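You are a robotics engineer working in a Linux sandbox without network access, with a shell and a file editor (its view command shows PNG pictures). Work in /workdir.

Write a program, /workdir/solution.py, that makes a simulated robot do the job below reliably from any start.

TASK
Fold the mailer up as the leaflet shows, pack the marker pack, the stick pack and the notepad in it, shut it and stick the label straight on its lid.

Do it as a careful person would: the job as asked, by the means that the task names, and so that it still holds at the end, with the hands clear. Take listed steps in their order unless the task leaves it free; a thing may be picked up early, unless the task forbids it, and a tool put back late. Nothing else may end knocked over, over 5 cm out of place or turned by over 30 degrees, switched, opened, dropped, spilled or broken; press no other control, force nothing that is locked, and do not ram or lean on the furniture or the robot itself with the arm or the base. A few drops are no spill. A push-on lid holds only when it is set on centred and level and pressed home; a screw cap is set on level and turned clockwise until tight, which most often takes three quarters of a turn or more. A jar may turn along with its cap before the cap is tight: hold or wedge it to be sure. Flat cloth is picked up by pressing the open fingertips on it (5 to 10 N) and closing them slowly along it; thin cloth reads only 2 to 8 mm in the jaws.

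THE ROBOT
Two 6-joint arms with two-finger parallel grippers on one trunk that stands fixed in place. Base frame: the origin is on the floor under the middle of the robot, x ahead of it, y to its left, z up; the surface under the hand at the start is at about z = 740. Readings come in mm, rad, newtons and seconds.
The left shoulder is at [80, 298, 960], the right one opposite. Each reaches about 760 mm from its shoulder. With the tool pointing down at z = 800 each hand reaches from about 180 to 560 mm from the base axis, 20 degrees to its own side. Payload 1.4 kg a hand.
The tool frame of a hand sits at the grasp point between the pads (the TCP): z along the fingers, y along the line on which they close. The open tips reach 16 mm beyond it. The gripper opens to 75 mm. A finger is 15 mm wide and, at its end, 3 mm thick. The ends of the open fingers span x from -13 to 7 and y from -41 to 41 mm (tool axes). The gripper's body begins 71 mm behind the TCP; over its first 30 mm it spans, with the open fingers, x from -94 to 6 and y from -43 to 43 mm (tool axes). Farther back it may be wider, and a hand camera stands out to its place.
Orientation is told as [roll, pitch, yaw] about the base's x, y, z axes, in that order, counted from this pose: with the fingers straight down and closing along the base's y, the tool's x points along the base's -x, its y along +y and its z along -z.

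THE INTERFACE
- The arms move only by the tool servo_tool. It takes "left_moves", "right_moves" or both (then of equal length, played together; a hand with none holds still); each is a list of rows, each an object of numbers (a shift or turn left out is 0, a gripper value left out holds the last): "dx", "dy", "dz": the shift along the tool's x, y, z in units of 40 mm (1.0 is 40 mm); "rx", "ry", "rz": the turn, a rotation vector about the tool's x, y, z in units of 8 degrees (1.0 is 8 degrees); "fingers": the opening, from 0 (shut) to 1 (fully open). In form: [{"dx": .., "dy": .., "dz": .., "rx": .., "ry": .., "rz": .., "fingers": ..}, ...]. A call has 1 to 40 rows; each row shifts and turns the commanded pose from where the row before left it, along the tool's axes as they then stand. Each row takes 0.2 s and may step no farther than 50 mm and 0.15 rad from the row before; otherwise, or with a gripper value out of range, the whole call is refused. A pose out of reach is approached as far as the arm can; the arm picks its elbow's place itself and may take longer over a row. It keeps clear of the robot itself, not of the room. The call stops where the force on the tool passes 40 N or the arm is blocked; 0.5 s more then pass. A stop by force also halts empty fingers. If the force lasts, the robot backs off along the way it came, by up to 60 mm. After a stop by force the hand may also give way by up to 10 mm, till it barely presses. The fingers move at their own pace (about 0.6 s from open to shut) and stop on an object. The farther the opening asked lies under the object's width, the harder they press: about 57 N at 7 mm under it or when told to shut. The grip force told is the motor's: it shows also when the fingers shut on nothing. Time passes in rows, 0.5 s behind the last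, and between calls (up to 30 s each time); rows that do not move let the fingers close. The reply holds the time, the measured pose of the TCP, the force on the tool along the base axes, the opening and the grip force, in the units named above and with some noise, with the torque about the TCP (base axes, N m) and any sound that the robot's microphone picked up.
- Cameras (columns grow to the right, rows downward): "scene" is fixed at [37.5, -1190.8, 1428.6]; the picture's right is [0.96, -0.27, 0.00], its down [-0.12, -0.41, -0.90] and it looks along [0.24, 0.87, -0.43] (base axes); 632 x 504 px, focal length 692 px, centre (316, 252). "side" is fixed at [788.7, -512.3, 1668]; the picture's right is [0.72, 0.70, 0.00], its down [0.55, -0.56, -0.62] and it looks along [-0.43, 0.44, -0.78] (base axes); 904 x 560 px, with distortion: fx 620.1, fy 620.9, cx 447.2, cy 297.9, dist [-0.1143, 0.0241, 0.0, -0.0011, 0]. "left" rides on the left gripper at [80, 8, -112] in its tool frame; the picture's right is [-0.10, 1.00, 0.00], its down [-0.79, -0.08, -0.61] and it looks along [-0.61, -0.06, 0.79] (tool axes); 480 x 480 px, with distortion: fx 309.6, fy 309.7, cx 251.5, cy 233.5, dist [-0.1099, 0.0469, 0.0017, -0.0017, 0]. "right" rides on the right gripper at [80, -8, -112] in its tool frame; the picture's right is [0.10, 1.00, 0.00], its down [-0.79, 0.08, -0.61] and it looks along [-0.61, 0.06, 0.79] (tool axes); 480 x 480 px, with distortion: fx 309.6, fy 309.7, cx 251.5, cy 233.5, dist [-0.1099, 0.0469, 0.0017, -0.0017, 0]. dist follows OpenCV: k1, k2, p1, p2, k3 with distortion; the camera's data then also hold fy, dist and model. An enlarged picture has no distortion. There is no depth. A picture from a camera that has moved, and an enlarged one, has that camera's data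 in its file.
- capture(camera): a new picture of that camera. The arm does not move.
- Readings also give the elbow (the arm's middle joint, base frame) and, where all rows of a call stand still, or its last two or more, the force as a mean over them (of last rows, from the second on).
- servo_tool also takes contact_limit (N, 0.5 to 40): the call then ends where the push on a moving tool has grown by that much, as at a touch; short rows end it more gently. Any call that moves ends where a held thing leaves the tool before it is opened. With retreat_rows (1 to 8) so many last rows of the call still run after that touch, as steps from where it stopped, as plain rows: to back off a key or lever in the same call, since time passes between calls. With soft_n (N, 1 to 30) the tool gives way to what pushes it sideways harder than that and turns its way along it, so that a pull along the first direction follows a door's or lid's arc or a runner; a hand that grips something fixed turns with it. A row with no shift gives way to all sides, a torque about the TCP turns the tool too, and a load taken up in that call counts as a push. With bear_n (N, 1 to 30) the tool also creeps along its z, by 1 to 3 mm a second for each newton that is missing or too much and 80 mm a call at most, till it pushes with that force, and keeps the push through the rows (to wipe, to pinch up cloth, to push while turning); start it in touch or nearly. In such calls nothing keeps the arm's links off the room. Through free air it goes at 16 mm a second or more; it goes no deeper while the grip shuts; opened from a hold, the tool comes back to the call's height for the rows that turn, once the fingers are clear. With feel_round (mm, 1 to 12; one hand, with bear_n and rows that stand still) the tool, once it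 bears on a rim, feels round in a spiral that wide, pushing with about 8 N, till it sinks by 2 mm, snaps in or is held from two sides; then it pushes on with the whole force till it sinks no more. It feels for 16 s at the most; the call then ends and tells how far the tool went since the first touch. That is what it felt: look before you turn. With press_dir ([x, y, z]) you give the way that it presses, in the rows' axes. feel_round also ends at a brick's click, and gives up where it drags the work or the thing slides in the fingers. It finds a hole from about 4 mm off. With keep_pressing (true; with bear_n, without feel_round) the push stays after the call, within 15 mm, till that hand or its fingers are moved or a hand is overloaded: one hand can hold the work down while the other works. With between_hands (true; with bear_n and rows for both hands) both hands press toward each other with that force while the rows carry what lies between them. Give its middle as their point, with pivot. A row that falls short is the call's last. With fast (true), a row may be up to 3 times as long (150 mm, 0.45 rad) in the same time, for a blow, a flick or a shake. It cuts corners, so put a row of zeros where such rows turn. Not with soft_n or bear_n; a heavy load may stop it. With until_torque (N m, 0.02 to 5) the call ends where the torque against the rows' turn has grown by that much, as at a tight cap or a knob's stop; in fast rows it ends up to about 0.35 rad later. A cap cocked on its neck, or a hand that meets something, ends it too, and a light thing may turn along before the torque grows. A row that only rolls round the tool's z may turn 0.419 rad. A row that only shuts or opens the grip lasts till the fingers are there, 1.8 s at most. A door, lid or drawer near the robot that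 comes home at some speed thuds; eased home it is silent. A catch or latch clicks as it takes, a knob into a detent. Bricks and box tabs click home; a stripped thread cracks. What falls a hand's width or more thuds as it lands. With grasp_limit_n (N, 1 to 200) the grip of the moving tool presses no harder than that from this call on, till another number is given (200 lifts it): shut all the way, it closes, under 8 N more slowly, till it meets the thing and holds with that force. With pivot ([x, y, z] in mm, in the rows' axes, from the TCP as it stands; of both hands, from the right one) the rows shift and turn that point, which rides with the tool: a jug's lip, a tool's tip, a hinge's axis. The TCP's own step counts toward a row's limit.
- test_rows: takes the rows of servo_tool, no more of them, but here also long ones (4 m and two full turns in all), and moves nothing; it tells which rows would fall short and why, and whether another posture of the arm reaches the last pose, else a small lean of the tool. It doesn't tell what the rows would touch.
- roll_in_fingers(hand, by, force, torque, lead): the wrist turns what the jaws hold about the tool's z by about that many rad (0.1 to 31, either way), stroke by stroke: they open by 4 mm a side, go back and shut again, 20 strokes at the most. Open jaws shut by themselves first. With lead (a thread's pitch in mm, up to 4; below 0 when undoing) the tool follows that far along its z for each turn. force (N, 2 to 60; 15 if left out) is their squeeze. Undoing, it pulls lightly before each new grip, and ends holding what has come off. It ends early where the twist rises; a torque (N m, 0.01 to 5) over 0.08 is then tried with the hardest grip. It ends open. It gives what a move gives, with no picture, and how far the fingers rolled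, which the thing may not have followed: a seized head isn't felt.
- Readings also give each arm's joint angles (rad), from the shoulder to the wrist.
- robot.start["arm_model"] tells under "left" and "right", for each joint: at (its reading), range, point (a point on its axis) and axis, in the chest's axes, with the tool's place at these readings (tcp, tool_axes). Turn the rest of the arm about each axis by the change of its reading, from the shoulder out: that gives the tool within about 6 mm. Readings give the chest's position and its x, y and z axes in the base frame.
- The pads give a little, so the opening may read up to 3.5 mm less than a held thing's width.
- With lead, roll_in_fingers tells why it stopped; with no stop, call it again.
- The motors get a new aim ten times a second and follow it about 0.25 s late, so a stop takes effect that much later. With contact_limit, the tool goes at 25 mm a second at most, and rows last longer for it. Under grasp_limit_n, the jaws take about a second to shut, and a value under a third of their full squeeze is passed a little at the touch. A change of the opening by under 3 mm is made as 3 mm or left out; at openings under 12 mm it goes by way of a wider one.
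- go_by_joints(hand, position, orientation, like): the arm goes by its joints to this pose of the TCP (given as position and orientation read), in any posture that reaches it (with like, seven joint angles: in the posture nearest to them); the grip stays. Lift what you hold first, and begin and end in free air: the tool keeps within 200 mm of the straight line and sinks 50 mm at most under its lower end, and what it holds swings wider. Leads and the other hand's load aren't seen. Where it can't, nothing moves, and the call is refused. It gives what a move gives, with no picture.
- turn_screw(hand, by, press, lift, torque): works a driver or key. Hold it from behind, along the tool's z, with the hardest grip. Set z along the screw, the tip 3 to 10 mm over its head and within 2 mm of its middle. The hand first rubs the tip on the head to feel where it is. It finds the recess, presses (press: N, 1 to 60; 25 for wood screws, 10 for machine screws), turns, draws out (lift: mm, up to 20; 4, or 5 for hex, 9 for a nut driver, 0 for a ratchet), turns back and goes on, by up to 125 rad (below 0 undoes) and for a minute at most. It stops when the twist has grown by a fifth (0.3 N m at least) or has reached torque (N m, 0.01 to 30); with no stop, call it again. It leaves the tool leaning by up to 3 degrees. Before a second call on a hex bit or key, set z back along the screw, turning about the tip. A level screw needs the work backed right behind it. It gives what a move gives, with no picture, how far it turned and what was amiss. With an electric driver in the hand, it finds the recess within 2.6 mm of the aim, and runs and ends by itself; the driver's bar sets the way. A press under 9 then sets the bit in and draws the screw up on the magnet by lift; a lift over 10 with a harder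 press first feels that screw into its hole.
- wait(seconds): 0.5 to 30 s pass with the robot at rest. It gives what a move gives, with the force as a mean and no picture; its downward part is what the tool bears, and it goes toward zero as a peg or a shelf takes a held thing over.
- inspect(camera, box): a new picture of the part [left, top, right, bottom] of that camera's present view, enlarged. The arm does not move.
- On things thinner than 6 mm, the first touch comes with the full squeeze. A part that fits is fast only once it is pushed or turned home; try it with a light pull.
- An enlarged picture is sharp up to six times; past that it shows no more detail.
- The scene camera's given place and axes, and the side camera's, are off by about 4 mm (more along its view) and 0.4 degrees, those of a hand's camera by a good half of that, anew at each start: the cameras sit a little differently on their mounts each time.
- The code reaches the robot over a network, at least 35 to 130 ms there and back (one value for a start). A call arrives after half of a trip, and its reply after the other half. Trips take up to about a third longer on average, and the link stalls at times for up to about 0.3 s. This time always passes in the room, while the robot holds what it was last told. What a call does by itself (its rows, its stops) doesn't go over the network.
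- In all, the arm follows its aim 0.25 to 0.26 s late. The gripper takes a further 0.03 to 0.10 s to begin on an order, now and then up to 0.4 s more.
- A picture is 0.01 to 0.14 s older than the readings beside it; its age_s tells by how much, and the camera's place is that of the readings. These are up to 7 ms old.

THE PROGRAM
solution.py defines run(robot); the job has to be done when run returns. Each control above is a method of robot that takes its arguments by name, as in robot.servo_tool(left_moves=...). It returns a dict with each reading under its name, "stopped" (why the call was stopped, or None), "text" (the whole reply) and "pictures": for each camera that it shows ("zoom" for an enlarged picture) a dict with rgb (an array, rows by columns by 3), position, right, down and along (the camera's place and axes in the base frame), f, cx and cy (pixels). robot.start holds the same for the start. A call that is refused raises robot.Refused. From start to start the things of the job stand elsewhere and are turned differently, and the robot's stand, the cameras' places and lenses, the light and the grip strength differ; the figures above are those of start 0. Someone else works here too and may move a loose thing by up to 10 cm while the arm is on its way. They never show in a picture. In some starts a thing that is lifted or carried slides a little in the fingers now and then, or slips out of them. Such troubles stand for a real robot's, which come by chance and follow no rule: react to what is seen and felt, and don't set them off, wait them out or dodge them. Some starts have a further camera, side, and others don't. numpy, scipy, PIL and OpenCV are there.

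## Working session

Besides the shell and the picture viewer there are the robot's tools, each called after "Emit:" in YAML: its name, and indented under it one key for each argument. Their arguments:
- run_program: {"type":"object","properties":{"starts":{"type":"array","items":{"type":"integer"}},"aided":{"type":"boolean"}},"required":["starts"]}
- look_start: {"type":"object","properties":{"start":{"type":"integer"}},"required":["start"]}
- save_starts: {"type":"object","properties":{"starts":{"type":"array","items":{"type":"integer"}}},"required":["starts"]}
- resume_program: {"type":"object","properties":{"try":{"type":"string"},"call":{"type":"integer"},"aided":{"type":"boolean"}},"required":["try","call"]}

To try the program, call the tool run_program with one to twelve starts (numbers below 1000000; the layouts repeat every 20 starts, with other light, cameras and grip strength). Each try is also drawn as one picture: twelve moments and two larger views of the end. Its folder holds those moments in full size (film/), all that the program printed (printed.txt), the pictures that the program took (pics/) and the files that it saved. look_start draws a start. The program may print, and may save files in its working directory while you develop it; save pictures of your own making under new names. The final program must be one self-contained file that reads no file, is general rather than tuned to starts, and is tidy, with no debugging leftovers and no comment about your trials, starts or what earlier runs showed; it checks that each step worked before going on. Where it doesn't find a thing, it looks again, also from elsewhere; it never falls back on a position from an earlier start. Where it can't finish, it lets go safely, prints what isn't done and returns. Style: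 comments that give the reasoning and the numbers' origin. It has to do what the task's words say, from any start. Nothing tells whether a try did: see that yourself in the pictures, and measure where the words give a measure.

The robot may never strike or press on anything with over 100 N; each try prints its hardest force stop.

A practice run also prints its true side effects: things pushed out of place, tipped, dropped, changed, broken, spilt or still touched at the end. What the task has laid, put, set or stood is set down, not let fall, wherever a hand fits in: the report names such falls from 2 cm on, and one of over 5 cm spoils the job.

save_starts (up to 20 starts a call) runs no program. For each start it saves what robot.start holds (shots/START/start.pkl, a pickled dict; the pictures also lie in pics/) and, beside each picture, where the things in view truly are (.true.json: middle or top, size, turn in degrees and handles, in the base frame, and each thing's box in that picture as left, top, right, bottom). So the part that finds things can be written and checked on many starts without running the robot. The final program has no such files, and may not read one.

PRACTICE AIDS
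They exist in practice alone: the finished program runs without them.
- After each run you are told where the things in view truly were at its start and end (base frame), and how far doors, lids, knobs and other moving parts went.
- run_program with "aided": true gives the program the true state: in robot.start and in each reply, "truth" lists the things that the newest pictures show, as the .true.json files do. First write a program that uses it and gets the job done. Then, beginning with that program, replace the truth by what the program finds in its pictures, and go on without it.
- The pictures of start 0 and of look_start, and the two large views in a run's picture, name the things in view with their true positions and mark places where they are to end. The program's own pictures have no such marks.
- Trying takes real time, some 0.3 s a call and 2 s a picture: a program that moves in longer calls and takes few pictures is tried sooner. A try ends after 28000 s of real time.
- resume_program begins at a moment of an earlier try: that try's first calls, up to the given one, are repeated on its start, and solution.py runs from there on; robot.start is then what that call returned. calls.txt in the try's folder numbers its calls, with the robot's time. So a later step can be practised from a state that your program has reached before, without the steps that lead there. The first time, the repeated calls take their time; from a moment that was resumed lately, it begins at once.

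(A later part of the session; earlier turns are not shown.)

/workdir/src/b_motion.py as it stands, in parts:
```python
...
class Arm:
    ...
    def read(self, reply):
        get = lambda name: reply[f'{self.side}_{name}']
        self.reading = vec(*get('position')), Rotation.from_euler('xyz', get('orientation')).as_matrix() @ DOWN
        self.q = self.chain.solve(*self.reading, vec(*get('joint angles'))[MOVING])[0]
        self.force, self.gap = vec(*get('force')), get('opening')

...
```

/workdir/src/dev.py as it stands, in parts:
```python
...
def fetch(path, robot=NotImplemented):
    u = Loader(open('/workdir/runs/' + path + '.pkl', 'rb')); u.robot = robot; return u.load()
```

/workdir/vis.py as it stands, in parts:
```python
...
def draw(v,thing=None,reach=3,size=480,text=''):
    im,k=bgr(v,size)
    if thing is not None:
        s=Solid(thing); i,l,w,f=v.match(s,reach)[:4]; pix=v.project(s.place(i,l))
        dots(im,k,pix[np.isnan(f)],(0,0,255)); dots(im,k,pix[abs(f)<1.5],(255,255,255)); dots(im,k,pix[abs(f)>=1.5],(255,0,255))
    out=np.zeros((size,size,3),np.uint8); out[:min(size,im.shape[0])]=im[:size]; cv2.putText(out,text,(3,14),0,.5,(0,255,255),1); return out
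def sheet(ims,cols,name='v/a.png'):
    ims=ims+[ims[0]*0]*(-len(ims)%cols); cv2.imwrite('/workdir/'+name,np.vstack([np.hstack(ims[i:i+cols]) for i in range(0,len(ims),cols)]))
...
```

```bash
cd /workdir && cat src/e_paths.py src/h_tray.py
```

```text
# ------------------------------------------------- the ways of the fingertips

HAND = {-1: 'left', 1: 'right'}       # the hand on each side of the mailer's x
SIGN = {'left': -1, 'right': 1}
SETTING = 8                           # seconds that a crease takes to set while it is held


class Crease:
    """The crease of a panel where it now lies: `out` points along the unfolded panel and `up` is
    the side that it folds to. `along` picks a place on the crease, as on the flat blank."""

    def __init__(self, box, name, along):
        parent, point, axis, _ = PANELS[name]
        rot, shift = box.frames()[parent]
        self.origin = rot @ (vec(*point, 0) * (1 - abs(axis)) + along * abs(axis)) + shift
        self.axis, self.up = rot @ axis, rot[:, 2]
        self.out = np.cross(self.up, self.axis)

    def radial(self, angle):
        return cos(angle) * self.out + sin(angle) * self.up

    def at(self, angle, radius):
        return self.origin + radius * self.radial(angle)

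    def force(self, angle, inward, onward=0.0):
        return onward * self.radial(angle + 90) - inward * self.radial(angle)

    def pad(self, lean, finger, pitch=0.0):
        """Tool axes that turn the pad of one finger toward the crease, the tip ahead. A pitch
        along the crease, away from the robot, lengthens the reach."""
        pointing = cos(pitch) * leaning(-self.out, lean) + sin(pitch) * np.sign(self.axis[0]) * self.axis
        return tool_axes(finger * self.out, pointing)


def peel_path(crease, length, push, finger, top=28, gap=75):
    """No finger gets under the flat card, so a pad pushes against its edge and lifts it by friction."""
    rot = crease.pad(6 if gap > 60 else 10, finger)
    at = lambda angle, radius, *force: Aim(crease.at(angle, radius) - CARD / 2 * Z, rot, gap, finger, crease.force(angle, *force))
    return [at(0, length + 10, 0), at(0, length, min(push, 8), -6), at(0, length, push, -5), at(0, length, push),
            *[at(angle, length, push, push / 4) for angle in np.linspace(0, top, int(top / 14) + 1)[1:]]]


def fold_path(crease, length, start, end, finger, gap=75, pitch=0):
    """Wedges the pad under the raised edge, which rides 12 mm above the tip, and goes on with
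    the tip on the panel's face."""
    aims = []
    for angle in [start, *range(int(start) + 12, end, 14), end]:
        rot = crease.pad(np.interp(angle, (60, 120), (24, 10)), finger, np.interp(angle, (30, 90), (0, pitch)))
        at = crease.at(angle, length) + 12 * rot[:, 2] if angle < 66 else crease.at(angle, length - 14)
        at[2] = max(at[2], TABLE + 3)
        aims.append(Aim(at + CARD / 2 * crease.radial(angle - 90), rot, np.interp(angle, (90, 140), (gap, min(gap, 55))), finger,
                        crease.force(angle, np.interp(angle, (30, 65), (3, 0)), 2)))
    return [aims[0].but(15 * crease.out, push=0 * Z)] + aims


def lift_path(box, sign):
    """Wedges the pad under a side flap's peeled edge and pushes the flap upright. It curls on
    the way, so the tip draws in."""
    crease = Crease(box, named('outer', sign), 0)
    return [Aim(crease.at(angle, radius), crease.pad(lean, -sign), 75, -sign, crease.force(angle, push, push))
            for angle, radius, lean, push in ((0.5, 152, 26, 0), (0.5, 128, 26, 2), (10, 122, 26, 1.5), (25, 116, 26, 1),
                                              (45, 108, 22, 1), (65, 98, 15, 1), (82, 90, 8, 1))]


def twist_path(crease, radius, angles, slant, finger):
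    """The jaws hold a panel at this radius and turn it. They point along the crease, downward,
    slanted toward the crease by so many degrees."""
    along = crease.axis * -np.sign(crease.axis[2] or 1)
    aims = []
    for angle in angles:
        rot = tool_axes(finger * crease.radial(angle + 90), cos(slant) * along - sin(slant) * crease.radial(angle))
        aims.append(Aim(crease.at(angle, radius) + 16 * rot[:, 2], rot, -10))
    return aims


def raise_path(box, sign, start, end, last=37):
    """The jaws hold a standing back ear and turn it, and with it the back wall, about the
    wall's crease. The tool ends at the tilt `last`; past 40 degrees its camera would meet the
    front wall."""
    aims, (across, ahead, _) = [], box.axes.T
    for angle in np.linspace(start, end, int((end - start) / 8) + 2):
        tcp = Crease(box.but({'back': angle}), named('back ear', sign), 104).at(92, 42)
        rot = tool_axes(-across, leaning(ahead, last + angle - end))
        aims.append(Aim(tcp + 16 * rot[:, 2] + 12 * ahead * (angle > start), rot, -10, push=-3 * Z * (angle > start)))
    return aims


def roll_path(box, sign):
    """The fingertips raise a side flap's outer wall; any higher, they would only curl the flap. The
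    outer finger keeps that wall up while the inner one turns the inner wall down over the ears. The
    tool ends tilted so far that the edge of its body, 87 mm behind the tips, can press on the roll."""
    across, ahead, _ = box.axes.T

    def aim(x, z, lean, pitch, gap, push=0.0):
        rot = turn(ahead, sign * lean) @ tool_axes(-across, leaning(ahead, pitch))
        return Aim(box.at(sign * x, 34, z), rot, gap, sign, -push * sign * across)

    return [aim(235, 30, 45, 40, 8), aim(190, 30, 45, 40, 8, 1), aim(167, 47, 45, 42, 10, 1), aim(141, 68, 45, 46, 16, 1.5),
            aim(113, 82, 45, 50, 32, 2), aim(94, 91, 45, 50, 45, 2), aim(76, 95, 45, 50, 54, 2), aim(62, 84, 40, 50, 60, 2),
            aim(57, 66, 22, 50, 54, 1), aim(61, 50, 5, 50, 46), aim(70, 38, 0, 50, 36), aim(84, 31, 0, 50, 22), aim(94, 29, 0, 50, 13)]


def back_ear_path(box, sign, start=12, end=155):
    return fold_path(Crease(box, named('back ear', sign), 90), 60, start, end, -sign, pitch=22)


def tray_paths(box):
    """For each hand, the aims that take the most reach or room while the tray is folded."""
    paths = {}
    for sign, side in HAND.items():
        ear = Crease(box.but({'front': 88}), named('front ear', sign), -108)
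        peels = peel_path(Crease(box, named('back ear', sign), 90), 60, 6, -sign), peel_path(Crease(box, named('top', sign), 0), 70, 9, -sign)
        paths[side] = [*roll_path(box, sign)[:5], lift_path(box, sign)[0], *back_ear_path(box, sign)[::3], peels[0][2], peels[1][0],
                       *twist_path(ear, 40, (20, 150), 0, sign), *raise_path(box, sign, 0, 32, 42)[::5]]
    return paths


def wing_twist(box, sign, end=105, pitch=50):
    crease, start = Crease(box, named('wing', sign), 207), box.folds[named('wing', sign)]
    return twist_path(crease, 38, np.linspace(start, end, 9), pitch, sign)


def wing_squeeze(box, sign, gap=15, pitch=55):
    """From the side, the near finger ploughs a half-folded wing on past square. By then the far
    finger lies behind the lid, so that shutting the jaws folds the wing on."""
    crease = Crease(box, named('wing', sign), 198)
    rot = tool_axes(sign * crease.up, leaning(-crease.out, pitch))

    def aim(out, up, rise, opening, push=0.0):
        return Aim(crease.origin + out * crease.out + up * crease.up + rise * Z, rot, opening, sign, -push * crease.out)

    return [aim(62, 28, 0, 50), aim(36, 30, 0, 50), aim(22, 40, 0, 56, 2), aim(6, 44, 6, 58, 2), aim(-12, 42, 14, 58, 2),
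            aim(-26, 36, 14, 48, 2), aim(-28, gap - CARD / 2, 14, gap, 2)]


def flap_paths(box):
    """The right jaws take the tuck flap and turn it level, which is as far as the wrist goes; then
    they fold it on by pushing the lid back, and draw the lid upright again. Folded to 120
    degrees the flap keeps the spring that holds the lid shut."""
    plans = []
    for slant, x in ((28, 25), (15, 35), (40, 40)):
        def aim(lid, angle, tilt=None, gap=-10):
            then = box.but({'lid': lid, 'flap': angle})
            crease = Crease(then, 'flap', x)
            tilt = angle if tilt is None else tilt
            rot = tool_axes(crease.radial(tilt + 90), -sin(slant) * box.axes[:, 0] - cos(slant) * crease.radial(tilt))
            return Aim(crease.at(angle, 30), rot, gap, box=then.without('flap'))
        first = aim(box.folds['lid'], box.folds['flap'], max(box.folds['flap'], 22))
        plans.append([first.but(-45 * first.rot[:, 2], gap=46), first, aim(0, 40), aim(-5, 66), aim(-12, 92),
                      *[aim(lean, 84 - lean) for lean in (-24, -36, -20, -4, 14, 2)]])
    return plans


def shut_paths(box, gap=46):
    """The right jaws straddle the ridge between lid and flap: the far fingertip pushes the lid down
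    while the near one keeps the flap turned in past the 103 degrees at which it clears the
    front wall. Once the flap is in, the near finger swings out and the far one goes on alone."""
    (across, ahead, _), plans = box.axes.T, []
    for slant, x in ((42, 20), (30, 20)):
        def axes(lean):
            return turn(across, lean) @ tool_axes(-ahead, leaning(-across, slant))

        def aim(lid, lean, flap=112):
            crease = Crease(box.but({'lid': lid}), 'flap', x)
            near = crease.at(flap, (gap * cos(lid - lean) - CARD) / sin(flap)) + CARD / 2 * crease.radial(flap - 90)
            return Aim(near, axes(lean), gap, 1, -2.5 * sin(lid) * Z).seen_from(-1)

        ridge = Crease(box, 'flap', x).origin
        path = [Aim(ridge + 11 * ahead + rise * Z, axes(lean), gap, -1) for rise, lean in ((45, 16), (15, 12), (-3, 8))]
        path += [aim(*state) for state in ((17, 5), (31, 9), (45, 20), (58, 33), (66, 40), (72, 38))]
        path += [Aim(box.at(x, y, z), axes(lean), opening, -1, -5 * Z - 1.5 * ahead)
                 for y, z, lean, opening in ((-22, 87, 18, gap), (-26, 78, 8, 64), (-28, 68, 5, 68))]
        plans.append(path)
    return plans


# ----------------------------------------------------------- folding the tray

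FRONT_EARS, BACK_EARS = ([named(part, sign) for sign in HAND] for part in ('front ear', 'back ear'))


class Folder(Mover):
    def peel(self, side, path, crease, against=0.0, seconds=3):
        """Lifts an edge by the friction of a pad that pushes against it, its tip on the table; the
        hand that holds the blank pushes back. Where the edge overhangs, the tip goes lower."""
        rig, holder = self.rig, OTHER[side]
        self.room.travel(side, path[0].but(20 * Z))
        floor = rig.touch(side, path[0].but(5 * Z), force=7) or path[0].but(-6 * Z)
        path = [aim.but(floor.at - path[0].at) for aim in path]
        held = self.holding[holder]
        braced = lambda aim: held.but(push=held.push + against * crease.out * (aim.push @ crease.out) / (path[2].push @ crease.out))
        rig.go(side, path[1], step=8)
        rig.move({side: path[2], holder: braced(path[2])}, step=10)
        rig.move({side: path[3:], holder: [braced(aim) for aim in path[3:]]}, step=10)
        rig.wait(seconds)
        clear = path[-1].but(12 * crease.out, push=0 * Z)
        rig.move({side: [clear, clear.but(at=path[0].at + 12 * crease.out + max(12, 0.6 * (clear.at[2] - TABLE)) * Z)], holder: held}, step=20)

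    def front_wall(self):
        """The wall springs back by 60 degrees, so it is pressed over to 150."""
        rig = self.rig
        peeling = lambda box, push=14: peel_path(Crease(box, 'front', -5), 64, push, -1, gap=36)
        folding = lambda box, start=12: fold_path(Crease(box, 'front', -80), 64, start, 130, -1, 45)

        def attempt(failed):
            self.make_room(lambda box: {'left': peeling(box) + folding(box)})
            self.hold('right', [(25, 25)], peeling(self.box) + folding(self.box), 30)
            if self.box.folds['front'] < 6:
                self.peel('left', peeling(self.box, 14 + 2 * failed), Crease(self.box, 'front', -5), 10 + failed)
                self.look({'front': 12})
            if self.box.folds['front'] >= 6:
                crease, path, held = Crease(self.box, 'front', -80), folding(self.box, self.box.folds['front']), self.holding['right']
                self.room.travel('left', path[0].but(8 * Z))
                rig.move({'left': path, 'right': [held, held.but(push=held.push + 5 * crease.out)]}, step=15)
                for angle, force in ((138, 8), (145, 15), (150, 22)):
                    rig.go('left', path[-1].but(at=crease.at(angle, 54) + 2 * Z, push=force * leaning(-crease.out, 25)), step=10)
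                rig.wait(SETTING)
                back = [aim.but(push=0 * Z) for aim in folding(self.box)[:-7:-1]]
                rig.move({'left': back + [back[-1].but(50 * Z)], 'right': held}, step=20)
                self.room.box = self.box.but({'front': 88} | dict.fromkeys(FRONT_EARS, -8))
            self.let_go('right')
            self.look({name: self.box.folds[name] for name in ['front', *FRONT_EARS]})

        self.achieve('raise the front wall', lambda: self.box.folds['front'] > 80, attempt)

    def front_ear(self, sign):
        rig, side, name = self.rig, HAND[sign], named('front ear', sign)
        twisting = lambda box, angles: twist_path(Crease(box, name, -108), 40, angles, 0, sign)

        def attempt(failed):
            self.make_room(lambda box: {side: twisting(box, (20, 150))})
            start = self.box.folds[name]
            path = [aim for aim in twisting(self.box, range(int(max(start, 0)), 161, 10)) if rig.arms[side].reaches([aim])]
            self.hold(OTHER[side], [(-60 * sign, 30), (-140 * sign, 0)], path, 18)
            if self.pinch(side, path[0].but(at=twisting(self.box, [start])[0].at), 70 if start < 50 else 40, 25):
                rig.go(side, *path, step=20)
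                rig.wait(SETTING)
                rig.go(side, *twisting(self.box, range(150, 89, -10)), step=20)
            self.withdraw(side)
            self.let_go(OTHER[side])
            self.look({name: 88, 'front': self.box.folds['front']})

        self.achieve('turn a front ear in', lambda: self.box.folds[name] > 72, attempt)

    def back_ear(self, sign):
        rig, side, name = self.rig, HAND[sign], named('back ear', sign)
        peeling = lambda box, push=6: peel_path(Crease(box, name, 90), 60, push, -sign)

        def attempt(failed):
            self.make_room(lambda box: {side: peeling(box) + back_ear_path(box, sign)})
            self.hold(OTHER[side], [(-50 * sign, 45), (-140 * sign, 30)], peeling(self.box) + back_ear_path(self.box, sign))
            if self.box.folds[name] < 6:
                self.peel(side, peeling(self.box, 6 + 1.5 * failed), Crease(self.box, name, 90), 2 * failed)
                self.look({name: 12})
            if self.box.folds[name] >= 6:
                path, back = back_ear_path(self.box, sign, self.box.folds[name]), back_ear_path(self.box, sign)[:-7:-1]
                self.room.travel(side, path[0].but(8 * Z))
                rig.go(side, *path, step=15)
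                rig.wait(SETTING)
                rig.go(side, *[aim.but(push=0 * Z) for aim in back + [back[-1].but(40 * Z)]], step=20)
                self.room.box = self.box.but({name: 90})
            self.let_go(OTHER[side])
            self.look({name: self.box.folds[name]})

        self.achieve('turn a back ear in', lambda: self.box.folds[name] > 75, attempt)

    def side_flap(self, sign):
        """Breaks a side flap's creases, so that it stays off the table for the finger that rolls it."""
        rig, side, names = self.rig, HAND[sign], [named(part, sign) for part in ('outer', 'top', 'inner')]
        peeling = lambda box, push=9: peel_path(Crease(box, names[1], 0), 70, push, -sign, 50)
        lifted = lambda: self.box.hulls()[list(PANELS).index(names[2])][:, 2].max() - TABLE

        def attempt(failed):
            self.make_room(lambda box: {side: peeling(box) + lift_path(box, sign)})
            self.hold(OTHER[side], [(-30 * sign, 0)], peeling(self.box) + lift_path(self.box, sign))
            if lifted() < 12:
                self.peel(side, peeling(self.box, 9 + 1.5 * failed), Crease(self.box, names[1], 0), 4 + failed, 6)
                self.look(dict(zip(names, (0, 8, 18))))
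            if lifted() >= 12:
                path = lift_path(self.box, sign)
                self.room.travel(side, path[0].but(15 * Z))
                floor = rig.touch(side, path[0].but(3 * Z)) or path[0]
                rig.go(side, *[aim.but((floor.at[2] - TABLE) * Z) for aim in path], step=14)
                rig.wait(SETTING)
                rig.go(side, path[-1].but(60 * sign * self.box.axes[:, 0] + 50 * Z, push=0 * Z), step=20)
                self.room.box = self.box.but(dict(zip(names, (21, 5, 39))))
            self.let_go(OTHER[side])
            self.look({name: self.box.folds[name] for name in names})

        self.achieve('lift a side flap', lambda: lifted() > 55, attempt)

    def back_wall(self, side):
        """The hands raise the back wall by its ears, hand over hand. Gives the one that keeps it up."""
        for _ in range(8):
            start = self.box.folds['back']
            end = 32 if start < 15 else 60 if start < 42 else 88
            path = raise_path(self.box, SIGN[side], start, end, {32: 42 - start, 60: min(37, 64 - start), 88: 37}[end])
            if self.pinch(side, path[0], 36):
                if OTHER[side] in self.holding:
                    self.withdraw(OTHER[side], 36)
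                self.rig.go(side, *path[1:], step=12, degrees=5)
                self.holding[side] = path[-1] if end < 88 else self.bear(side, path[-1], 20, 3)
                self.room.box = self.box.but({'back': {32: 25, 60: 51, 88: 87}[end]})
            else:
                self.withdraw(side, 36)
            self.look({name: self.box.folds[name] for name in ('back', *BACK_EARS)})
            if side in self.holding:
                if self.box.folds['back'] > 81:
                    return side
                side = OTHER[side]
        raise Unfinished('could not raise the back wall')

    def roll(self, sign):
        """Tells whether both tabs clicked. A roll reads 8 to 12 mm in the jaws, an ear alone 3."""
        rig, side, path = self.rig, HAND[sign], roll_path(self.box, sign)
        self.room.travel(side, path[0].but(15 * Z))
        rig.go(side, *path[:5], step=15, grasp_limit_n=200)
        rig.wait(2)
        rig.go(side, *path[5:8], step=12)
        rig.go(side, *path[8:11], step=10, degrees=5)
        rig.go(side, *path[11:], step=8)
        aim = path[-1].seen_from(0).but(gap=-10, lever=-87 * path[-1].rot[:, 2])
        rig.go(side, aim, grasp_limit_n=40)
        rig.wait(1)
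        seated = rig.arms[side].gap > 4.5 and self.seat(sign, aim)
        rig.go(side, aim.but(gap=17), aim.but(gap=36), aim.but(70 * Z, gap=36), grasp_limit_n=200)
        return seated

    def seat(self, sign, aim):
        """The jaws keep the tabs over their slots, but so lightly that the inner wall can glide
        down when the gripper's body presses on the roll. Rocking helps it over the friction."""
        rig, side, (across, ahead, _) = self.rig, HAND[sign], self.box.axes.T
        clicks = rig.clicks + 2
        for force, grip in ((30, 10), (34, 10), (34, 20), (34, 6)):
            rig.go(side, aim, grasp_limit_n=grip)
            rig.wait(1)
            pressed = self.bear(side, aim, force)
            if rig.clicks < clicks:
                rig.go(side, *[pressed.but(-8 * way * sign * across, rot=turn(ahead, -4 * way * sign) @ aim.rot)
                               for way in (1, -1, 1, 0)], step=8, degrees=3)
            if rig.clicks >= clicks:
                break
        rig.go(side, pressed.but(gap=17), grasp_limit_n=200)
        self.bear(side, pressed.but(gap=17), 35, 3)
        return rig.clicks >= clicks

    def side_wall(self, sign):
        names = [named(part, sign) for part in ('outer', 'top', 'inner')]

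        def attempt(failed):
            if HAND[-sign] not in self.holding:
                self.make_room(lambda box: {HAND[sign]: roll_path(box, sign)[:5]})
                self.hold(HAND[-sign], [(-20 * sign, 0)], roll_path(self.box, sign), 18)
            self.look(dict(zip(names, (90, 90, 90) if self.roll(sign) else (45, 20, 65))))

        self.achieve('roll a side wall in', lambda: self.box.folds[names[0]] > 80 and sum(self.box.folds[name] for name in names) > 255, attempt)

    def walls(self):
        """The back wall is held up till the first side wall has locked it."""
        def paths(sign):
            return lambda box: {HAND[sign]: raise_path(box, sign, 0, 32, 42)[::5], HAND[-sign]: roll_path(box, -sign)[:5]}

        sign = next((sign for sign in (1, -1) if self.has_room(paths(sign), self.box, 2)), 1 if self.box.y < 40 else -1)
        self.make_room(paths(sign))
        holder = self.back_wall(HAND[sign])
        self.side_wall(-SIGN[holder])
        self.withdraw(holder, 24, 70)
        self.look({'back': 88, 'front': 90})
        self.side_wall(SIGN[holder])
        self.let_go(OTHER[holder])
        self.room.box = self.box.but(dict.fromkeys(['front', 'back', *FRONT_EARS, *BACK_EARS], 90))
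        self.look({'lid': 0})
```

```bash
cd /workdir && cat src/g_pack.py src/i_lid.py
```

```text
# ------------------------------------------------------------------ the packs

# Each pack's place in the tray: y of its middle, height of its foot, and the tool's lean away from
# the lid. The notepad lies on the other two and ends 20 mm under the lid.
STOWAGE = {'marker pack': (32, 3, 19), 'stick pack': (-21, 3, 3), 'notepad': (2, 24, 13)}
GRIP_DEPTH = 12        # of the fingertips under a pack's top


class Packer(Mover):
    def grips(self, thing):
        """Aims that take a pack across its width."""
        return [Aim(thing.at(x * thing.size[0], 0, thing.size[2] - GRIP_DEPTH), thing.axes @ turn(Z, yaw) @ turn(Y, pitch) @ DOWN, thing.size[1] + 24)
                for pitch in (0, 20, -20, 35, -35) for x in (0,) for yaw in (0, 180)]

    def best_carry(self, side, name, places):
        """The grip and the place to let go with the most room. places(grip) gives the latter's choices."""
        room = self.room
        thing = room.things.pop(name)
        plans = [[grip, place, grip.but(70 * Z), place.but(90 * Z)] for grip in self.grips(thing) for place in places(thing, grip)]
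        plan, gap = room.best(side, plans, [self.box], enough=20)
        room.things[name] = thing
        return (*plan[:2], gap)

    def draw_near(self, side, name):
        """Draws a pack that lies too far off toward the shoulder, with the fingertips on its top."""
        room = self.room
        thing, shoulder = room.things.pop(name), self.rig.arms[side].true.points[0]
        free = np.minimum(self.free_map(), ndimage.distance_transform_edt(~self.covered(pose_of(self.box)[None])) * CELL)
        top, near = thing.at(0, 0, thing.size[2]), unit((shoulder - thing.at(0, 0)) * (1, 1, 0))
        corners = thing.hulls()[0]
        way = max((turn(Z, angle) @ near for angle in range(-50, 51, 10)),
                  key=lambda way: min(20, *[on_map(free, corners + far * way).min() for far in (25, 50, 75, 100)]) + 30 * way @ near)
        plans = [[Aim(top + far * way, tool_axes(np.cross(near, Z), leaning(-near, pitch))) for far in (0, 100)] for pitch in (25, 35, 45, 55)]
        (start, end), _ = room.best(side, plans, [self.box], enough=10)
        room.things[name] = thing
        room.travel(side, start.but(25 * Z))
        floor = self.rig.touch(side, start.but(6 * Z))
        if floor:
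            self.rig.go(side, floor.but(push=-5 * Z), end.but(floor.at - start.at, push=-5 * Z + 2 * way), step=15)
            room.things[name] = thing.moved(dict(x=85 * way[0], y=85 * way[1]))
        self.rig.go(side, self.rig.arms[side].here().but(40 * Z, gap=0), step=15)

    def covered(self, poses):
        """The cells that the mailer covers at any of these poses."""
        mask = np.zeros(MAP.shape[:2], np.uint8)
        for pose in poses:
            for hull in Mailer(*pose, self.box.folds).hulls():
                cv2.fillConvexPoly(mask, cv2.convexHull(np.int32((hull[:, 1::-1] - MAP[0, 0, 1::-1]) / CELL + 0.5)), 1)
        return mask > 0

    def carry(self, name, places):
        """Takes a pack and sets it down at one of the places. Tells whether it got there."""
        rig, room = self.rig, self.room
        side = 'left' if room.things[name].y > -60 else 'right'
        arm = rig.arms[side]
        for _ in range(6):      # till the pack is seen to lie where the hand is about to go
            thing = room.things[name]
            grip, place, gap = self.best_carry(side, name, places)
            if gap == -np.inf:
                self.draw_near(side, name)
                self.eyes.find_pack(name, side)
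                continue
            room.travel(side, grip.but(70 * Z))
            seen = self.eyes.find_pack(name, side, from_here=True)
            if np.linalg.norm(seen.at(0, 0) - thing.at(0, 0)) < 25 and abs(wrap(2 * (seen.yaw - thing.yaw))) < 30:
                break
        else:
            return False
        grip, place, gap = self.best_carry(side, name, places)
        thing, width = room.things[name], thing.size[1]
        room.travel(side, grip.but(35 * Z))
        del room.things[name]
        held = rig.go(side, grip, step=10, contact_limit=12)
        if held:
            rig.go(side, grip.but(gap=-10), grasp_limit_n=12)       # light cartons: no harder than this
            rig.wait(1)
        still_held = lambda: abs(arm.gap - width) < 6
        lattice = [thing.at(x, y, thing.size[2] / 2) for x in np.linspace(-1, 1, 7) * (thing.size[0] / 2 - 8) for y in (10 - width / 2, width / 2 - 10)]
        arm.load = np.c_[(lattice - grip.tcp) @ grip.rot, np.full(14, 14)]
        shut = lambda aim, rise=0: aim.but(rise * Z, gap=-10)
        rise = 90 if place.box else 35
        held = (held and still_held() and rig.go(side, shut(grip, 35), step=15, carrying=True) and still_held()
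                and room.travel(side, shut(place, rise), carrying=True, step=25) and still_held())
        if held:
            rig.go(side, shut(place, 12), step=15, carrying=True)
            rig.go(side, shut(place), step=6, carrying=True, contact_limit=10)
        arm.load, room.things[name], aim = arm.load[:0], thing, arm.aim.but(gap=min(75, max(arm.gap, width) + 7))
        rig.go(side, aim, grasp_limit_n=200)
        rig.go(side, aim.but(-80 * aim.rot[:, 2]), step=20)
        return held

    def set_aside(self, name, poses, last):
        """Sets a pack down on free table, away from the mailer's way and farther from its last pose."""
        room = self.room
        near = lambda poses: ndimage.distance_transform_edt(~self.covered(poses)) * CELL
        apart = np.minimum(near(poses) - 15, near(last[None]) - 55)

        def in_the_way():
            thing = room.things[name]
            return apart[thing.flat_gap(MAP) < CELL].min() < 0

        def attempt(failed):
            thing = room.things.pop(name)
            free = np.min([apart - 12, self.free_map() - 30, room.green - 10], axis=0)
            room.things[name] = thing
            spots = [Block(x, y, yaw, thing.size) for x in range(230, 600, 20) for y in range(150, 620, 20) for yaw in range(0, 180, 30)]
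            rim_of = lambda own: own.at(0, 0) + np.c_[np.vstack([own.outline * (share, 1) for share in (1, 0.33)]), np.zeros(8)] @ own.axes.T
            cost = lambda own: (10 * max(0, -on_map(free, rim_of(own)).min()) + np.hypot(own.x - 380, own.y - 400) / 2
                                + np.hypot(own.x - thing.x, own.y - thing.y) / 4 + abs(wrap(2 * (own.yaw - thing.yaw))) / 6)
            spot = min(spots, key=cost)
            if self.carry(name, lambda thing, grip: [Aim(spot.at(*thing.local(grip.at)), spot.axes @ turn(Z, yaw) @ thing.axes.T @ grip.rot, grip.gap)
                                                     for yaw in (0, 180)]):
                room.things[name] = spot
            self.eyes.find_pack(name, 'left')

        for failed in range(3):
            if in_the_way():
                attempt(failed)

    def lay_out(self):
        """Brings the blank to where it is folded, its lid pointing away from the robot."""
        goal = self.place_for(tray_paths, packs=False)
        poses = np.vstack([pose_of(self.box), self.route(goal, packs=False)])
        for name in sorted(PACKS, key=lambda name: self.room.things[name].x):
            self.set_aside(name, poses[np.linalg.norm((poses - poses[0]) * (1, 1, 3), axis=1) > 10], poses[-1])
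        self.look()
        self.slide_to(goal)

    def pack(self, name):
        y, z, lean = STOWAGE[name]

        def places(thing, grip):
            box, (length, width, height) = self.box, thing.size
            return [Aim(box.at(0, y, z + height - GRIP_DEPTH + abs(sin(lean)) * width / 2), box.axes @ turn(X, lean) @ turn(Z, yaw) @ thing.axes.T @ grip.rot,
                        width + 7, box=box) for yaw in (0, 180)]

        def attempt(failed):
            self.carry(name, places)
            self.look()
            if self.eyes.in_tray(name, z):
                del self.room.things[name]
            else:
                self.eyes.find_pack(name, 'left')

        self.achieve(f'pack the {name}', lambda: name not in self.room.things, attempt)


# ------------------------------------------------------------ shutting the lid

def wall_grips(box, side):
    """A hand reaches in over its own side and pinches the front wall."""
    across, ahead, _ = box.axes.T
    return [Aim(box.at(SIGN[side] * x, -64.5, 47), tool_axes(finger * ahead, leaning(-SIGN[side] * across, pitch)), 26, box=box.without('front'))
            for x, pitch in ((62, 35), (46, 48), (40, 15)) for finger in (1, -1)]


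class Closer(Mover):
    best_place = vec(410, 15, -90)

    def slide_to(self, goal):
        """The full tray is led by its front wall, borne up a little so that it slides easily."""
        for _ in range(4):
            if self.lies_at(goal):
                return
            boxes = [Mailer(*pose, self.box.folds) for pose in np.vstack([pose_of(self.box), self.route(goal)])[::6]]
            ways = {side: self.room.best(side, list(zip(*[wall_grips(box, side) for box in boxes])), enough=8) for side in OTHER}
            side = max(ways, key=lambda side: ways[side][1])
            path = [aim.but(gap=-10) for aim in ways[side][0]]
            self.room.make_way(side, path, 30)
            if self.pinch(side, path[0], 26, 40):
                self.rig.go(side, *[aim.but(3 * Z) for aim in path], path[-1], step=12, degrees=3)
                self.room.box = boxes[-1]
            self.withdraw(side, 26)
            self.look()

    def clamp(self, worker, plans, box):
        """The idle hand presses the tray on the table by its front wall, where that leaves the most room
        for one of the worker's plans. Tells whether it holds."""
        side, found = OTHER[worker], []
        for plan in plans:
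            own = self.room.clearance(worker, plan, [box])
            (hold,), room = self.room.best(side, [[grip] for grip in wall_grips(self.box, side)], other=self.rig.arms[worker].sweep(plan), enough=7)
            found.append((min(own, room, 7), hold.but(gap=-10)))
        aim = max(found, key=lambda pair: pair[0])[1]
        if self.pinch(side, aim, 26, 40):
            self.holding[side] = self.bear(side, aim, 12, 3)
        else:
            self.withdraw(side, 26)
        self.look({'lid': self.box.folds['lid']})
        return side in self.holding

    def beside_holder(self, side, plans, box, count=None):
        """The plan whose first aims have the most room."""
        other = self.rig.arms[OTHER[side]].sweep([self.holding[OTHER[side]]])
        return max(plans, key=lambda plan: (self.rig.arms[side].reaches(plan), min(self.room.clearance(side, plan[:count], [box], other), 15)))

    def wing(self, sign):
        rig, side, name = self.rig, HAND[sign], named('wing', sign)
        paths = lambda box: wing_twist(box, sign) + wing_squeeze(box, sign)[:-1]

        def attempt(failed):
            self.make_room(lambda box: {side: paths(box)})
            if not self.clamp(side, [paths(self.box)], self.box.without(name)):
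                return
            if self.box.folds[name] < 40:
                path = wing_twist(self.box, sign)
                if self.pinch(side, path[0], 36, 30):
                    rig.go(side, *path[1:], step=20)
                    rig.wait(4)
                    rig.go(side, *path[-2:-5:-1], step=20)
                self.withdraw(side)
                self.look({name: 58, 'lid': self.box.folds['lid']})
            if self.box.folds[name] >= 40:
                path = wing_squeeze(self.box, sign, max(15 - 3 * failed, 10))
                self.room.travel(side, path[0])
                for aim in path[1:]:
                    rig.go(side, aim, step=12)
                rig.wait(SETTING)
                rig.go(side, *[aim.but(push=0 * Z) for aim in path[-2:-5:-1] + [path[-4].but(-70 * path[0].rot[:, 2])]], step=20)
                self.room.box = self.box.but({name: 92})
            self.withdraw(OTHER[side], 26)
            self.look({own: self.box.folds[own] for own in (name, 'lid')})

        self.achieve('fold a wing of the lid in', lambda: self.box.folds[name] > 81, attempt)


class Shutter(Closer):
    """Works farther out and turned toward the right shoulder, as that hand has to lie nearly level
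    between the mailer and the chest."""

    best_place = vec(435, 20, -76)
    side = 'right'

    def fold_flap(self):
        rig, side = self.rig, self.side
        path = self.beside_holder(side, flap_paths(self.box), self.box)
        if self.pinch(side, path[1], 46, 40):
            rig.go(side, *path[2:7], step=12, degrees=5)
            rig.wait(2)
            rig.go(side, *path[7:10], step=12)
            rig.wait(4)
            rig.go(side, path[10], step=12)
        self.withdraw(side, 46, 45)
        self.look({'flap': 65, 'lid': 2})

    def shut(self):
        rig, side = self.rig, self.side
        path = self.beside_holder(side, shut_paths(self.box), self.box.without('flap', 'lid'), 4)
        self.room.travel(side, path[0])
        for aim in path[1:4]:
            rig.go(side, aim, step=12)
        self.withdraw(OTHER[side], 26, 70)
        for aim in path[4:-1]:
            rig.go(side, aim, step=12)
        rig.go(side, path[-1], step=8)
        self.bear(side, path[-1], 15, 4)
        rig.wait(SETTING)
        rig.go(side, path[-1].but(10 * Z, push=0 * Z), path[-1].but(90 * Z, push=0 * Z), step=15)
        self.look({'lid': 90, 'flap': 90})

    def tuck_in(self, later):
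        """later(box) gives aims that must have room at the shut mailer."""
        def attempt(failed):
            if self.clamp(self.side, flap_paths(self.box), self.box):
                if self.box.folds['flap'] < 45:
                    self.fold_flap()
                if self.box.folds['flap'] >= 45:
                    self.shut()
                else:
                    self.withdraw(OTHER[self.side], 26)

        self.make_room(lambda box: {self.side: flap_paths(box)[0] + shut_paths(box)[0] + later(box)})
        self.achieve('shut the lid', lambda: self.box.folds['lid'] > 86, attempt, 1)
```

```bash
cd /workdir && cat src/j_label.py vis.py k3.py k4.py lays.py mk.sh; ls runs | tail -30; df -h /workdir | tail -1; nproc; free -g
```

```text
# ------------------------------------------------------------------ the label

LID = 66.0                  # height of the shut lid's top
LABEL_PLACE = 20.0          # the label's middle along the mailer's x, as the leaflet shows it
FREE_END = 71.0             # what is left of the label beyond the jaws
TAB = LABEL[1] / 3          # the end that juts out from the feeder bends up over this length


class Sheet:
    """The label in the jaws. Its frame lies in the gripped end, where that leaves the jaws; the
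    rest droops."""

    def __init__(self, origin, axes, droop=7.0):
        self.origin, self.axes, self.droop = origin, axes, droop

    def moved(self, changes):
        x, y, yaw, droop = (changes.get(name, 0) for name in (*POSE, 'droop'))
        return Sheet(self.origin + self.axes @ vec(x, y, 0), self.axes @ turn(Z, yaw), self.droop + droop)

    def hulls(self):
        ends = self.axes @ turn(X, -self.droop) @ Y * FREE_END, self.axes @ Y * (FREE_END - LABEL[1])
        return [np.array([self.origin + x * self.axes[:, 0] + y for x in (-30, 30) for y in (0 * Z, end)]) for end in ends]

    def grip(self, swing, finger):
        """The shut jaws on this sheet, swung to one side in its plane, with one finger or the other on top."""
        return Aim(self.origin + self.axes @ vec(14 * sin(swing), -7 * abs(sin(swing)), 0),
                   tool_axes(finger * self.axes[:, 2], self.axes @ vec(-sin(swing), cos(swing), 0)), -10)

    def takes(self, aim, to):
        """Where an aim that holds this sheet has to go to bring it to another's place."""
        rot = to.axes @ self.axes.T
        return aim.but(at=to.origin + rot @ (aim.at - self.origin), rot=rot @ aim.rot)


def picking(label, tilt, swing, finger):
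    """The lower pad passes the label's end and lifts it on its arc till it lies flat on the pad. The
    label bends only about its short axis, so the pads stay parallel to that. The upper finger has
    to stay above the feeder, which limits how deep the lower one goes."""
    axes, gap = label.axes @ turn(X, -tilt), min(75, 28 / cos(tilt))
    held, deepest = LABEL[1] - FREE_END, min(18, gap * cos(tilt) - 5) / sin(tilt)

    def aim(angle, beyond):
        end = label.at(0, -TAB / 2 - TAB * cos(angle), FEEDER[2] + TAB * sin(angle))
        return Sheet(end + beyond * axes[:, 1], axes).grip(swing, finger).but(gap=gap, finger=-finger)

    arc = [aim(share * tilt, min(deepest, 18) * (1 - share) + held * share) for share in np.linspace(0, 1, 5)]
    start = arc[0].but(-6 * finger * arc[0].rot[:, 1])
    return [start.but(-45 * start.rot[:, 2]), start, *arc]


def laying(box, tilt=42):
    """Places of the label: over the lid, then on an arc about its far end, which touches and sticks first."""
    def place(angle, rise=0):
        reach = np.interp(angle, (8, tilt), (FREE_END - 3, FREE_END - 1))
        return Sheet(box.at(LABEL_PLACE, LABEL[1] / 2 - reach * cos(angle), LID + rise + reach * sin(angle)), box.axes @ turn(X, -tilt))

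    return [place(tilt + 7, 25), *[place(angle) for angle in np.linspace(tilt + 7, 7, 5)]]


class Labeller(Worker):
    side = 'right'

    def lay_aims(self, box, swing, finger):
        over, *_, down = (sheet.grip(swing, finger).but(gap=14) for sheet in laying(box))
        return [over, down, down.but(-35 * box.axes[:, 1] + 8 * Z)]

    def choose(self, box):
        """How to take the label, as (tilt, swing, finger): the first way that leaves room for taking
        it and for laying it on this mailer, else the one with the most."""
        room, best = self.room, (-np.inf, None)
        for tilt, swing, finger in itertools.product((45, 35, 55, 25, 65, 72, 80), (0, 15, -15, 30, -30), (-1, 1)):
            path = picking(self.eyes.label, tilt, swing, finger)
            gap = room.clearance(self.side, [*path[:2], path[-1], path[-1].but(80 * Z)], [box], floor=best[0])
            if gap > best[0]:
                gap = min(gap, max(room.clearance(self.side, self.lay_aims(box, swing, finger), [box]), -100))
                best = max(best, (gap, (tilt, swing, finger)), key=lambda own: own[0])
            if gap > 4:
                break
        if best[1] is None:
            raise Unfinished('the label is out of reach')
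        return best[1]

    def needs(self, place):
        """What gives, for a mailer near this place, the aims that must have room to lay the label."""
        shut = Mailer(*place, dict.fromkeys(PANELS, 90.0))
        _, swing, finger = self.choose(shut)
        return lambda box: self.lay_aims(box, swing, finger)

    def settle(self, aim):
        """Goes to an aim, and on by what the hand reads to be short of it. Gives that lead."""
        arm, lead = self.rig.arms[self.side], np.zeros(3)
        for _ in range(2):
            self.rig.go(self.side, aim.but(lead), step=8)
            self.rig.wait(0.5)
            lead = lead + np.clip(aim.at - arm.here(aim.finger).at, -6, 6)
        self.rig.go(self.side, aim.but(lead), step=8)
        return lead

    def views_of(self, target, side, places):
        views = []
        for heading, slope in places:
            aim = view_aim(target, -SIGN[side] * heading, slope, 290)
            if len(views) < 2 and self.room.clearance(side, [aim], [self.box], self.rig.arms[OTHER[side]].sweep(), 0) > 15:
                views.append(self.eyes.take_from(side, aim))
        return views + [self.eyes.take(name, target, 130) for name in self.eyes.fixed]

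    def pick(self):
        """Takes the label off the feeder. Gives how it is gripped, as (swing, finger)."""
        rig, room, eyes, side = self.rig, self.room, self.eyes, self.side
        room.travel(OTHER[side], room.park(OTHER[side]))
        if not eyes.find_label(self.views_of(eyes.label.at(0, 0, FEEDER[2]), side, ((0, 75), (-40, 65), (40, 65), (0, 55), (-30, 48), (70, 65)))):
            raise Unfinished('the label is out of sight')
        way = self.choose(self.box)
        room.travel(side, picking(eyes.label, *way)[0], margin=10)
        rig.wait(1)
        # Seen from here, the label shows where it is for this very posture of the arm.
        label = snug(eyes.label, 'label', [eyes.take(side)], x=2, y=2, yaw=1)
        path = picking(label if np.hypot(label.x - eyes.label.x, label.y - eyes.label.y) < 12 else eyes.label, *way)
        lead = self.settle(path[0])
        path = [aim.but(lead) for aim in path]
        rig.go(side, path[1], step=8)
        rig.go(side, *path[2:], step=3)
        rig.go(side, path[-1].but(gap=14), step=3)
        rig.go(side, path[-1].but(gap=-10), grasp_limit_n=200)
        rig.wait(1)
        rig.go(side, *[path[-1].but(rise * Z, gap=-10) for rise in (15, 85)], step=6, carrying=True)
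        return way[1:]

    def in_hand(self, swing, finger):
        """The label as the pictures show it in the jaws, and the hand's place for that; None if it isn't there."""
        self.rig.wait(1)
        here, grip = self.rig.arms[self.side].here().but(gap=-10), Sheet(0 * Z, np.eye(3)).grip(swing, finger)
        sheet = Sheet(here.at - here.rot @ grip.rot.T @ grip.at, here.rot @ grip.rot.T)
        views = self.views_of(sheet.hulls()[0].mean(0), OTHER[self.side], itertools.product((-110, -90, -60, -30), (55, 72)))
        sheet = snug(sheet, 'label', views, x=4, y=4, yaw=5, droop=6)
        corners, shares = sheet.hulls()[0], np.linspace(0.1, 0.9, 9)
        inside = corners[0] + shares[:, None, None] * (corners[1] - corners[0]) + shares[:, None] * (corners[2] - corners[0])
        return (sheet, here) if evidence(views, 'label', inside).mean() > -0.2 else None

    def stick(self):
        rig, room, side, other = self.rig, self.room, self.side, OTHER[self.side]
        arm = rig.arms[side]
        for _ in range(3):
            way, over = self.pick(), laying(self.box)[0]
            grip = over.grip(*way)
            arm.load = np.array([[*(corner - grip.tcp) @ grip.rot, 12] for corner in over.hulls()[0]])
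            room.travel(side, grip, step=25, carrying=True)
            arm.load, self.holding[side] = arm.load[:0], arm.aim
            self.look()
            seen = self.in_hand(*way)
            if seen:
                break
            del self.holding[side]
        else:
            raise Unfinished('could not take the label')
        sheet, grip = seen
        path = [sheet.takes(grip, place) for place in laying(self.box)]
        press = self.fingertip(other, [(LABEL_PLACE, 10, LID)], path[-1:])
        room.travel(other, room.park(other, 0))
        lead = self.settle(path[0])
        rig.go(side, *[aim.but(lead) for aim in path[1:]], step=6, carrying=True)
        # The jaws would drag the mailer along by the label's glue, so the other hand presses on it first.
        self.holding[side] = arm.aim
        room.travel(other, press.but(30 * Z))
        self.press({other: press}, 12)
        aim = arm.aim.but(gap=0).seen_from(-way[1]).but(gap=14)
        rig.go(side, aim, step=8)
        rig.go(side, *[aim.but(-far * self.box.axes[:, 1] + far / 10 * Z) for far in (8, 16, 30, 45)], step=6)
        del self.holding[side]
        self.let_go(other)
        room.travel(other, room.park(other))
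        self.look()
        self.smooth()

    def smooth(self):
        """Presses the label down all along, with the open fingertips."""
        (across, ahead, _), side = self.box.axes.T, self.side
        plans = [[Aim(self.box.at(LABEL_PLACE, y, LID), tool_axes(-across, leaning(ahead, pitch)), 36, push=-12 * Z) for y in (32, 0, -32)]
                 for pitch in (10, 20, 30, 40)]
        for aim in self.room.best(side, plans, [self.box], enough=10)[0]:
            self.room.travel(side, aim.but(20 * Z, push=0 * Z))
            self.press({side: aim.but(push=0 * Z)}, 12)
            self.rig.wait(1)
            self.let_go(side)
import glob,types
OFFLINE=True
for f in sorted(glob.glob('/workdir/src/[a-c]_*.py'))+['/workdir/src/d_eye.py','/workdir/src/d_find.py']+sorted(glob.glob('/workdir/src/[e-j]_*.py'))+['/workdir/src/dev.py']: exec(compile(open(f).read(),f,'exec'))
def bgr(v,size=480):
    im=v.rgb[:,:,::-1].copy(); im[v.hidden>0,0]=np.minimum(255,im[v.hidden>0,0].astype(int)+60)
    k=size/im.shape[1]; return cv2.resize(im,None,fx=k,fy=k,interpolation=cv2.INTER_AREA if k<1 else cv2.INTER_CUBIC),k
def dots(im,k,pix,col,r=14):
    for p in pix: cv2.circle(im,tuple(int(x*16) for x in (p+.5)*k-.5),r,col,-1,cv2.LINE_AA,4)
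def draw(v,thing=None,reach=3,size=480,text=''):
    im,k=bgr(v,size)
    if thing is not None:
        s=Solid(thing); i,l,w,f=v.match(s,reach)[:4]; pix=v.project(s.place(i,l))
        dots(im,k,pix[np.isnan(f)],(0,0,255)); dots(im,k,pix[abs(f)<1.5],(255,255,255)); dots(im,k,pix[abs(f)>=1.5],(255,0,255))
    out=np.zeros((size,size,3),np.uint8); out[:min(size,im.shape[0])]=im[:size]; cv2.putText(out,text,(3,14),0,.5,(0,255,255),1); return out
def sheet(ims,cols,name='v/a.png'):
    ims=ims+[ims[0]*0]*(-len(ims)%cols); cv2.imwrite('/workdir/'+name,np.vstack([np.hstack(ims[i:i+cols]) for i in range(0,len(ims),cols)]))
def runs(n): return sorted([d.split('/')[-1] for d in glob.glob(f'/workdir/runs/{n:03d}_*')],key=lambda d:int(d.split('start')[1]))
exec(open('vis.py').read())
def fix(l):
    for v in l['views']:
        v.play[:]=0; v.errors=[v.camera.error,v.play]+([v.camera.arm.error] if v.camera.arm else []); v.posed=None,None
def report(tag,b,t,names,extra=''):
    e=b.local(t.at(0,0)); bad=[k for k in PANELS if abs(b.folds[k]-t.folds[k])>3 and k not in names]
    return f"{tag:7s} {I(-e[:2]):9s}{wrap(b.yaw-t.yaw):5.1f} "+' '.join(f"{k.replace(' ear','E')} {t.folds[k]:.0f}{b.folds[k]-t.folds[k]:+.0f}" for k in [*names,*bad])+extra
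if __name__=='__main__':
  for run in sys.argv[1].split(','):
    print('##',run)
    for l in fetch(run+'/looks'):
        if len(sys.argv)>2 and not re.search(sys.argv[2],l['tag']): continue
        fix(l); t0=time.time(); vs=[v for v in l['views'] if v.name!='side' or not os.environ.get('NOSIDE')]
        b=locate(l['box'],l['expected'],vs)
        print(report(l['tag'],b,l['truth'],l['expected'],f'  {time.time()-t0:.1f}s'))
__name__='x'; exec(open('k3.py').read())
# summary: only lines with large errors
mode=sys.argv[2]; rng=np.random.default_rng(1); n=0; errs=[]; shares=[]; firsts=[]
for run in sys.argv[1].split(','):
    L=fetch(run+'/looks')
    for i,l in enumerate(L):
        fix(l); vs=[v for v in l['views'] if v.name!='side' or 'noside' not in mode]; box,exp,t=l['box'],l['expected'],l['truth']
        if 'fail' in mode:   # pretend that the next step was tried and failed
            if i+1==len(L) or not L[i+1]['expected']: continue
            exp=L[i+1]['expected']; box=t.but(exp)
        if 'move' in mode:
            a=rng.uniform(0,360); box=box.moved(dict(x=100*cos(a),y=100*sin(a),yaw=rng.uniform(-25,25)))
        prev=L[i-1]['truth'] if i and 'fail' not in mode else t; prev=Mailer(box.x,box.y,box.yaw,prev.folds)
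        b,share=locate([box]+[prev]*(len(exp)>1),list(exp),vs); s0=share
        if share<SURE: b,share=max((b,share),locate(guesses(b,vs),list(exp),vs),key=lambda o:o[1])
        shares.append(share); firsts.append(s0); e=b.local(t.at(0,0)); n+=1; errs.append([*e[:2],wrap(b.yaw-t.yaw)])
        tips=np.array([np.linalg.norm(b.local(p)-t.local(q),axis=1).max() for p,q in zip(b.hulls(),t.hulls())])
        if share<.75 or abs(e[:2]).max()>4 or abs(wrap(b.yaw-t.yaw))>1 or tips.max()>6 or "lid" in exp and t.folds["lid"]>80: print(run,i,report(l['tag'],b,t,exp,f' sh {s0:.2f}>{share:.2f} tip {tips.max():.0f} {list(PANELS)[tips.argmax()]} t{l["tilt"]}'))
print(n,'looks, sd',np.std(errs,0))
np.set_printoptions(precision=2); print(np.percentile(shares,[0,5,25,50]),np.sort(firsts)[np.sort(firsts)<.75])
import json,glob
def truth(n):
    d={}
    for f in glob.glob(f'/workdir/shots/{n}/**/*.true.json',recursive=True):
        j=json.load(open(f)); j=j if isinstance(j,list) else j.get('things',j)
        for t in j: d[t['name']]=t
    return d
#!/bin/bash
cat "$@" > /workdir/solution.py && python3 -m py_compile /workdir/solution.py && echo built
073_start19
074_start19
075_start19
076_start19
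077_start19
078_start19
079_start19
080_start19
081_start10
081_start2
081_start38
082_start0
082_start13
082_start14
082_start19
082_start3
082_start4
083_start4
084_start0
084_start14
084_start2
084_start9
085_start9
086_start9
087_start9
088_start9
089_start2
090_start2
091_start2
092_start2
/dev/vda        252G  3.6G   78G   5% /
2
               total        used        free      shared  buff/cache   available
Mem:               3           0           3           0           0           3
Swap:              0           0           0
```

```bash
cd /workdir && cat > k5.py <<'E'
exec(open('vis.py').read())
R=fetch('091_start2/rec'); ims=[]
for v in R:
    if v.tag.startswith('tray'):
        v.play[:]=0; v.errors=[v.camera.error,v.play,v.camera.arm.error]; v.posed=None,None
        ims.append(draw(v,v.truth,text=v.tag))
sheet(ims,3)
E
python3 k5.py
```

```text
(no output)
```

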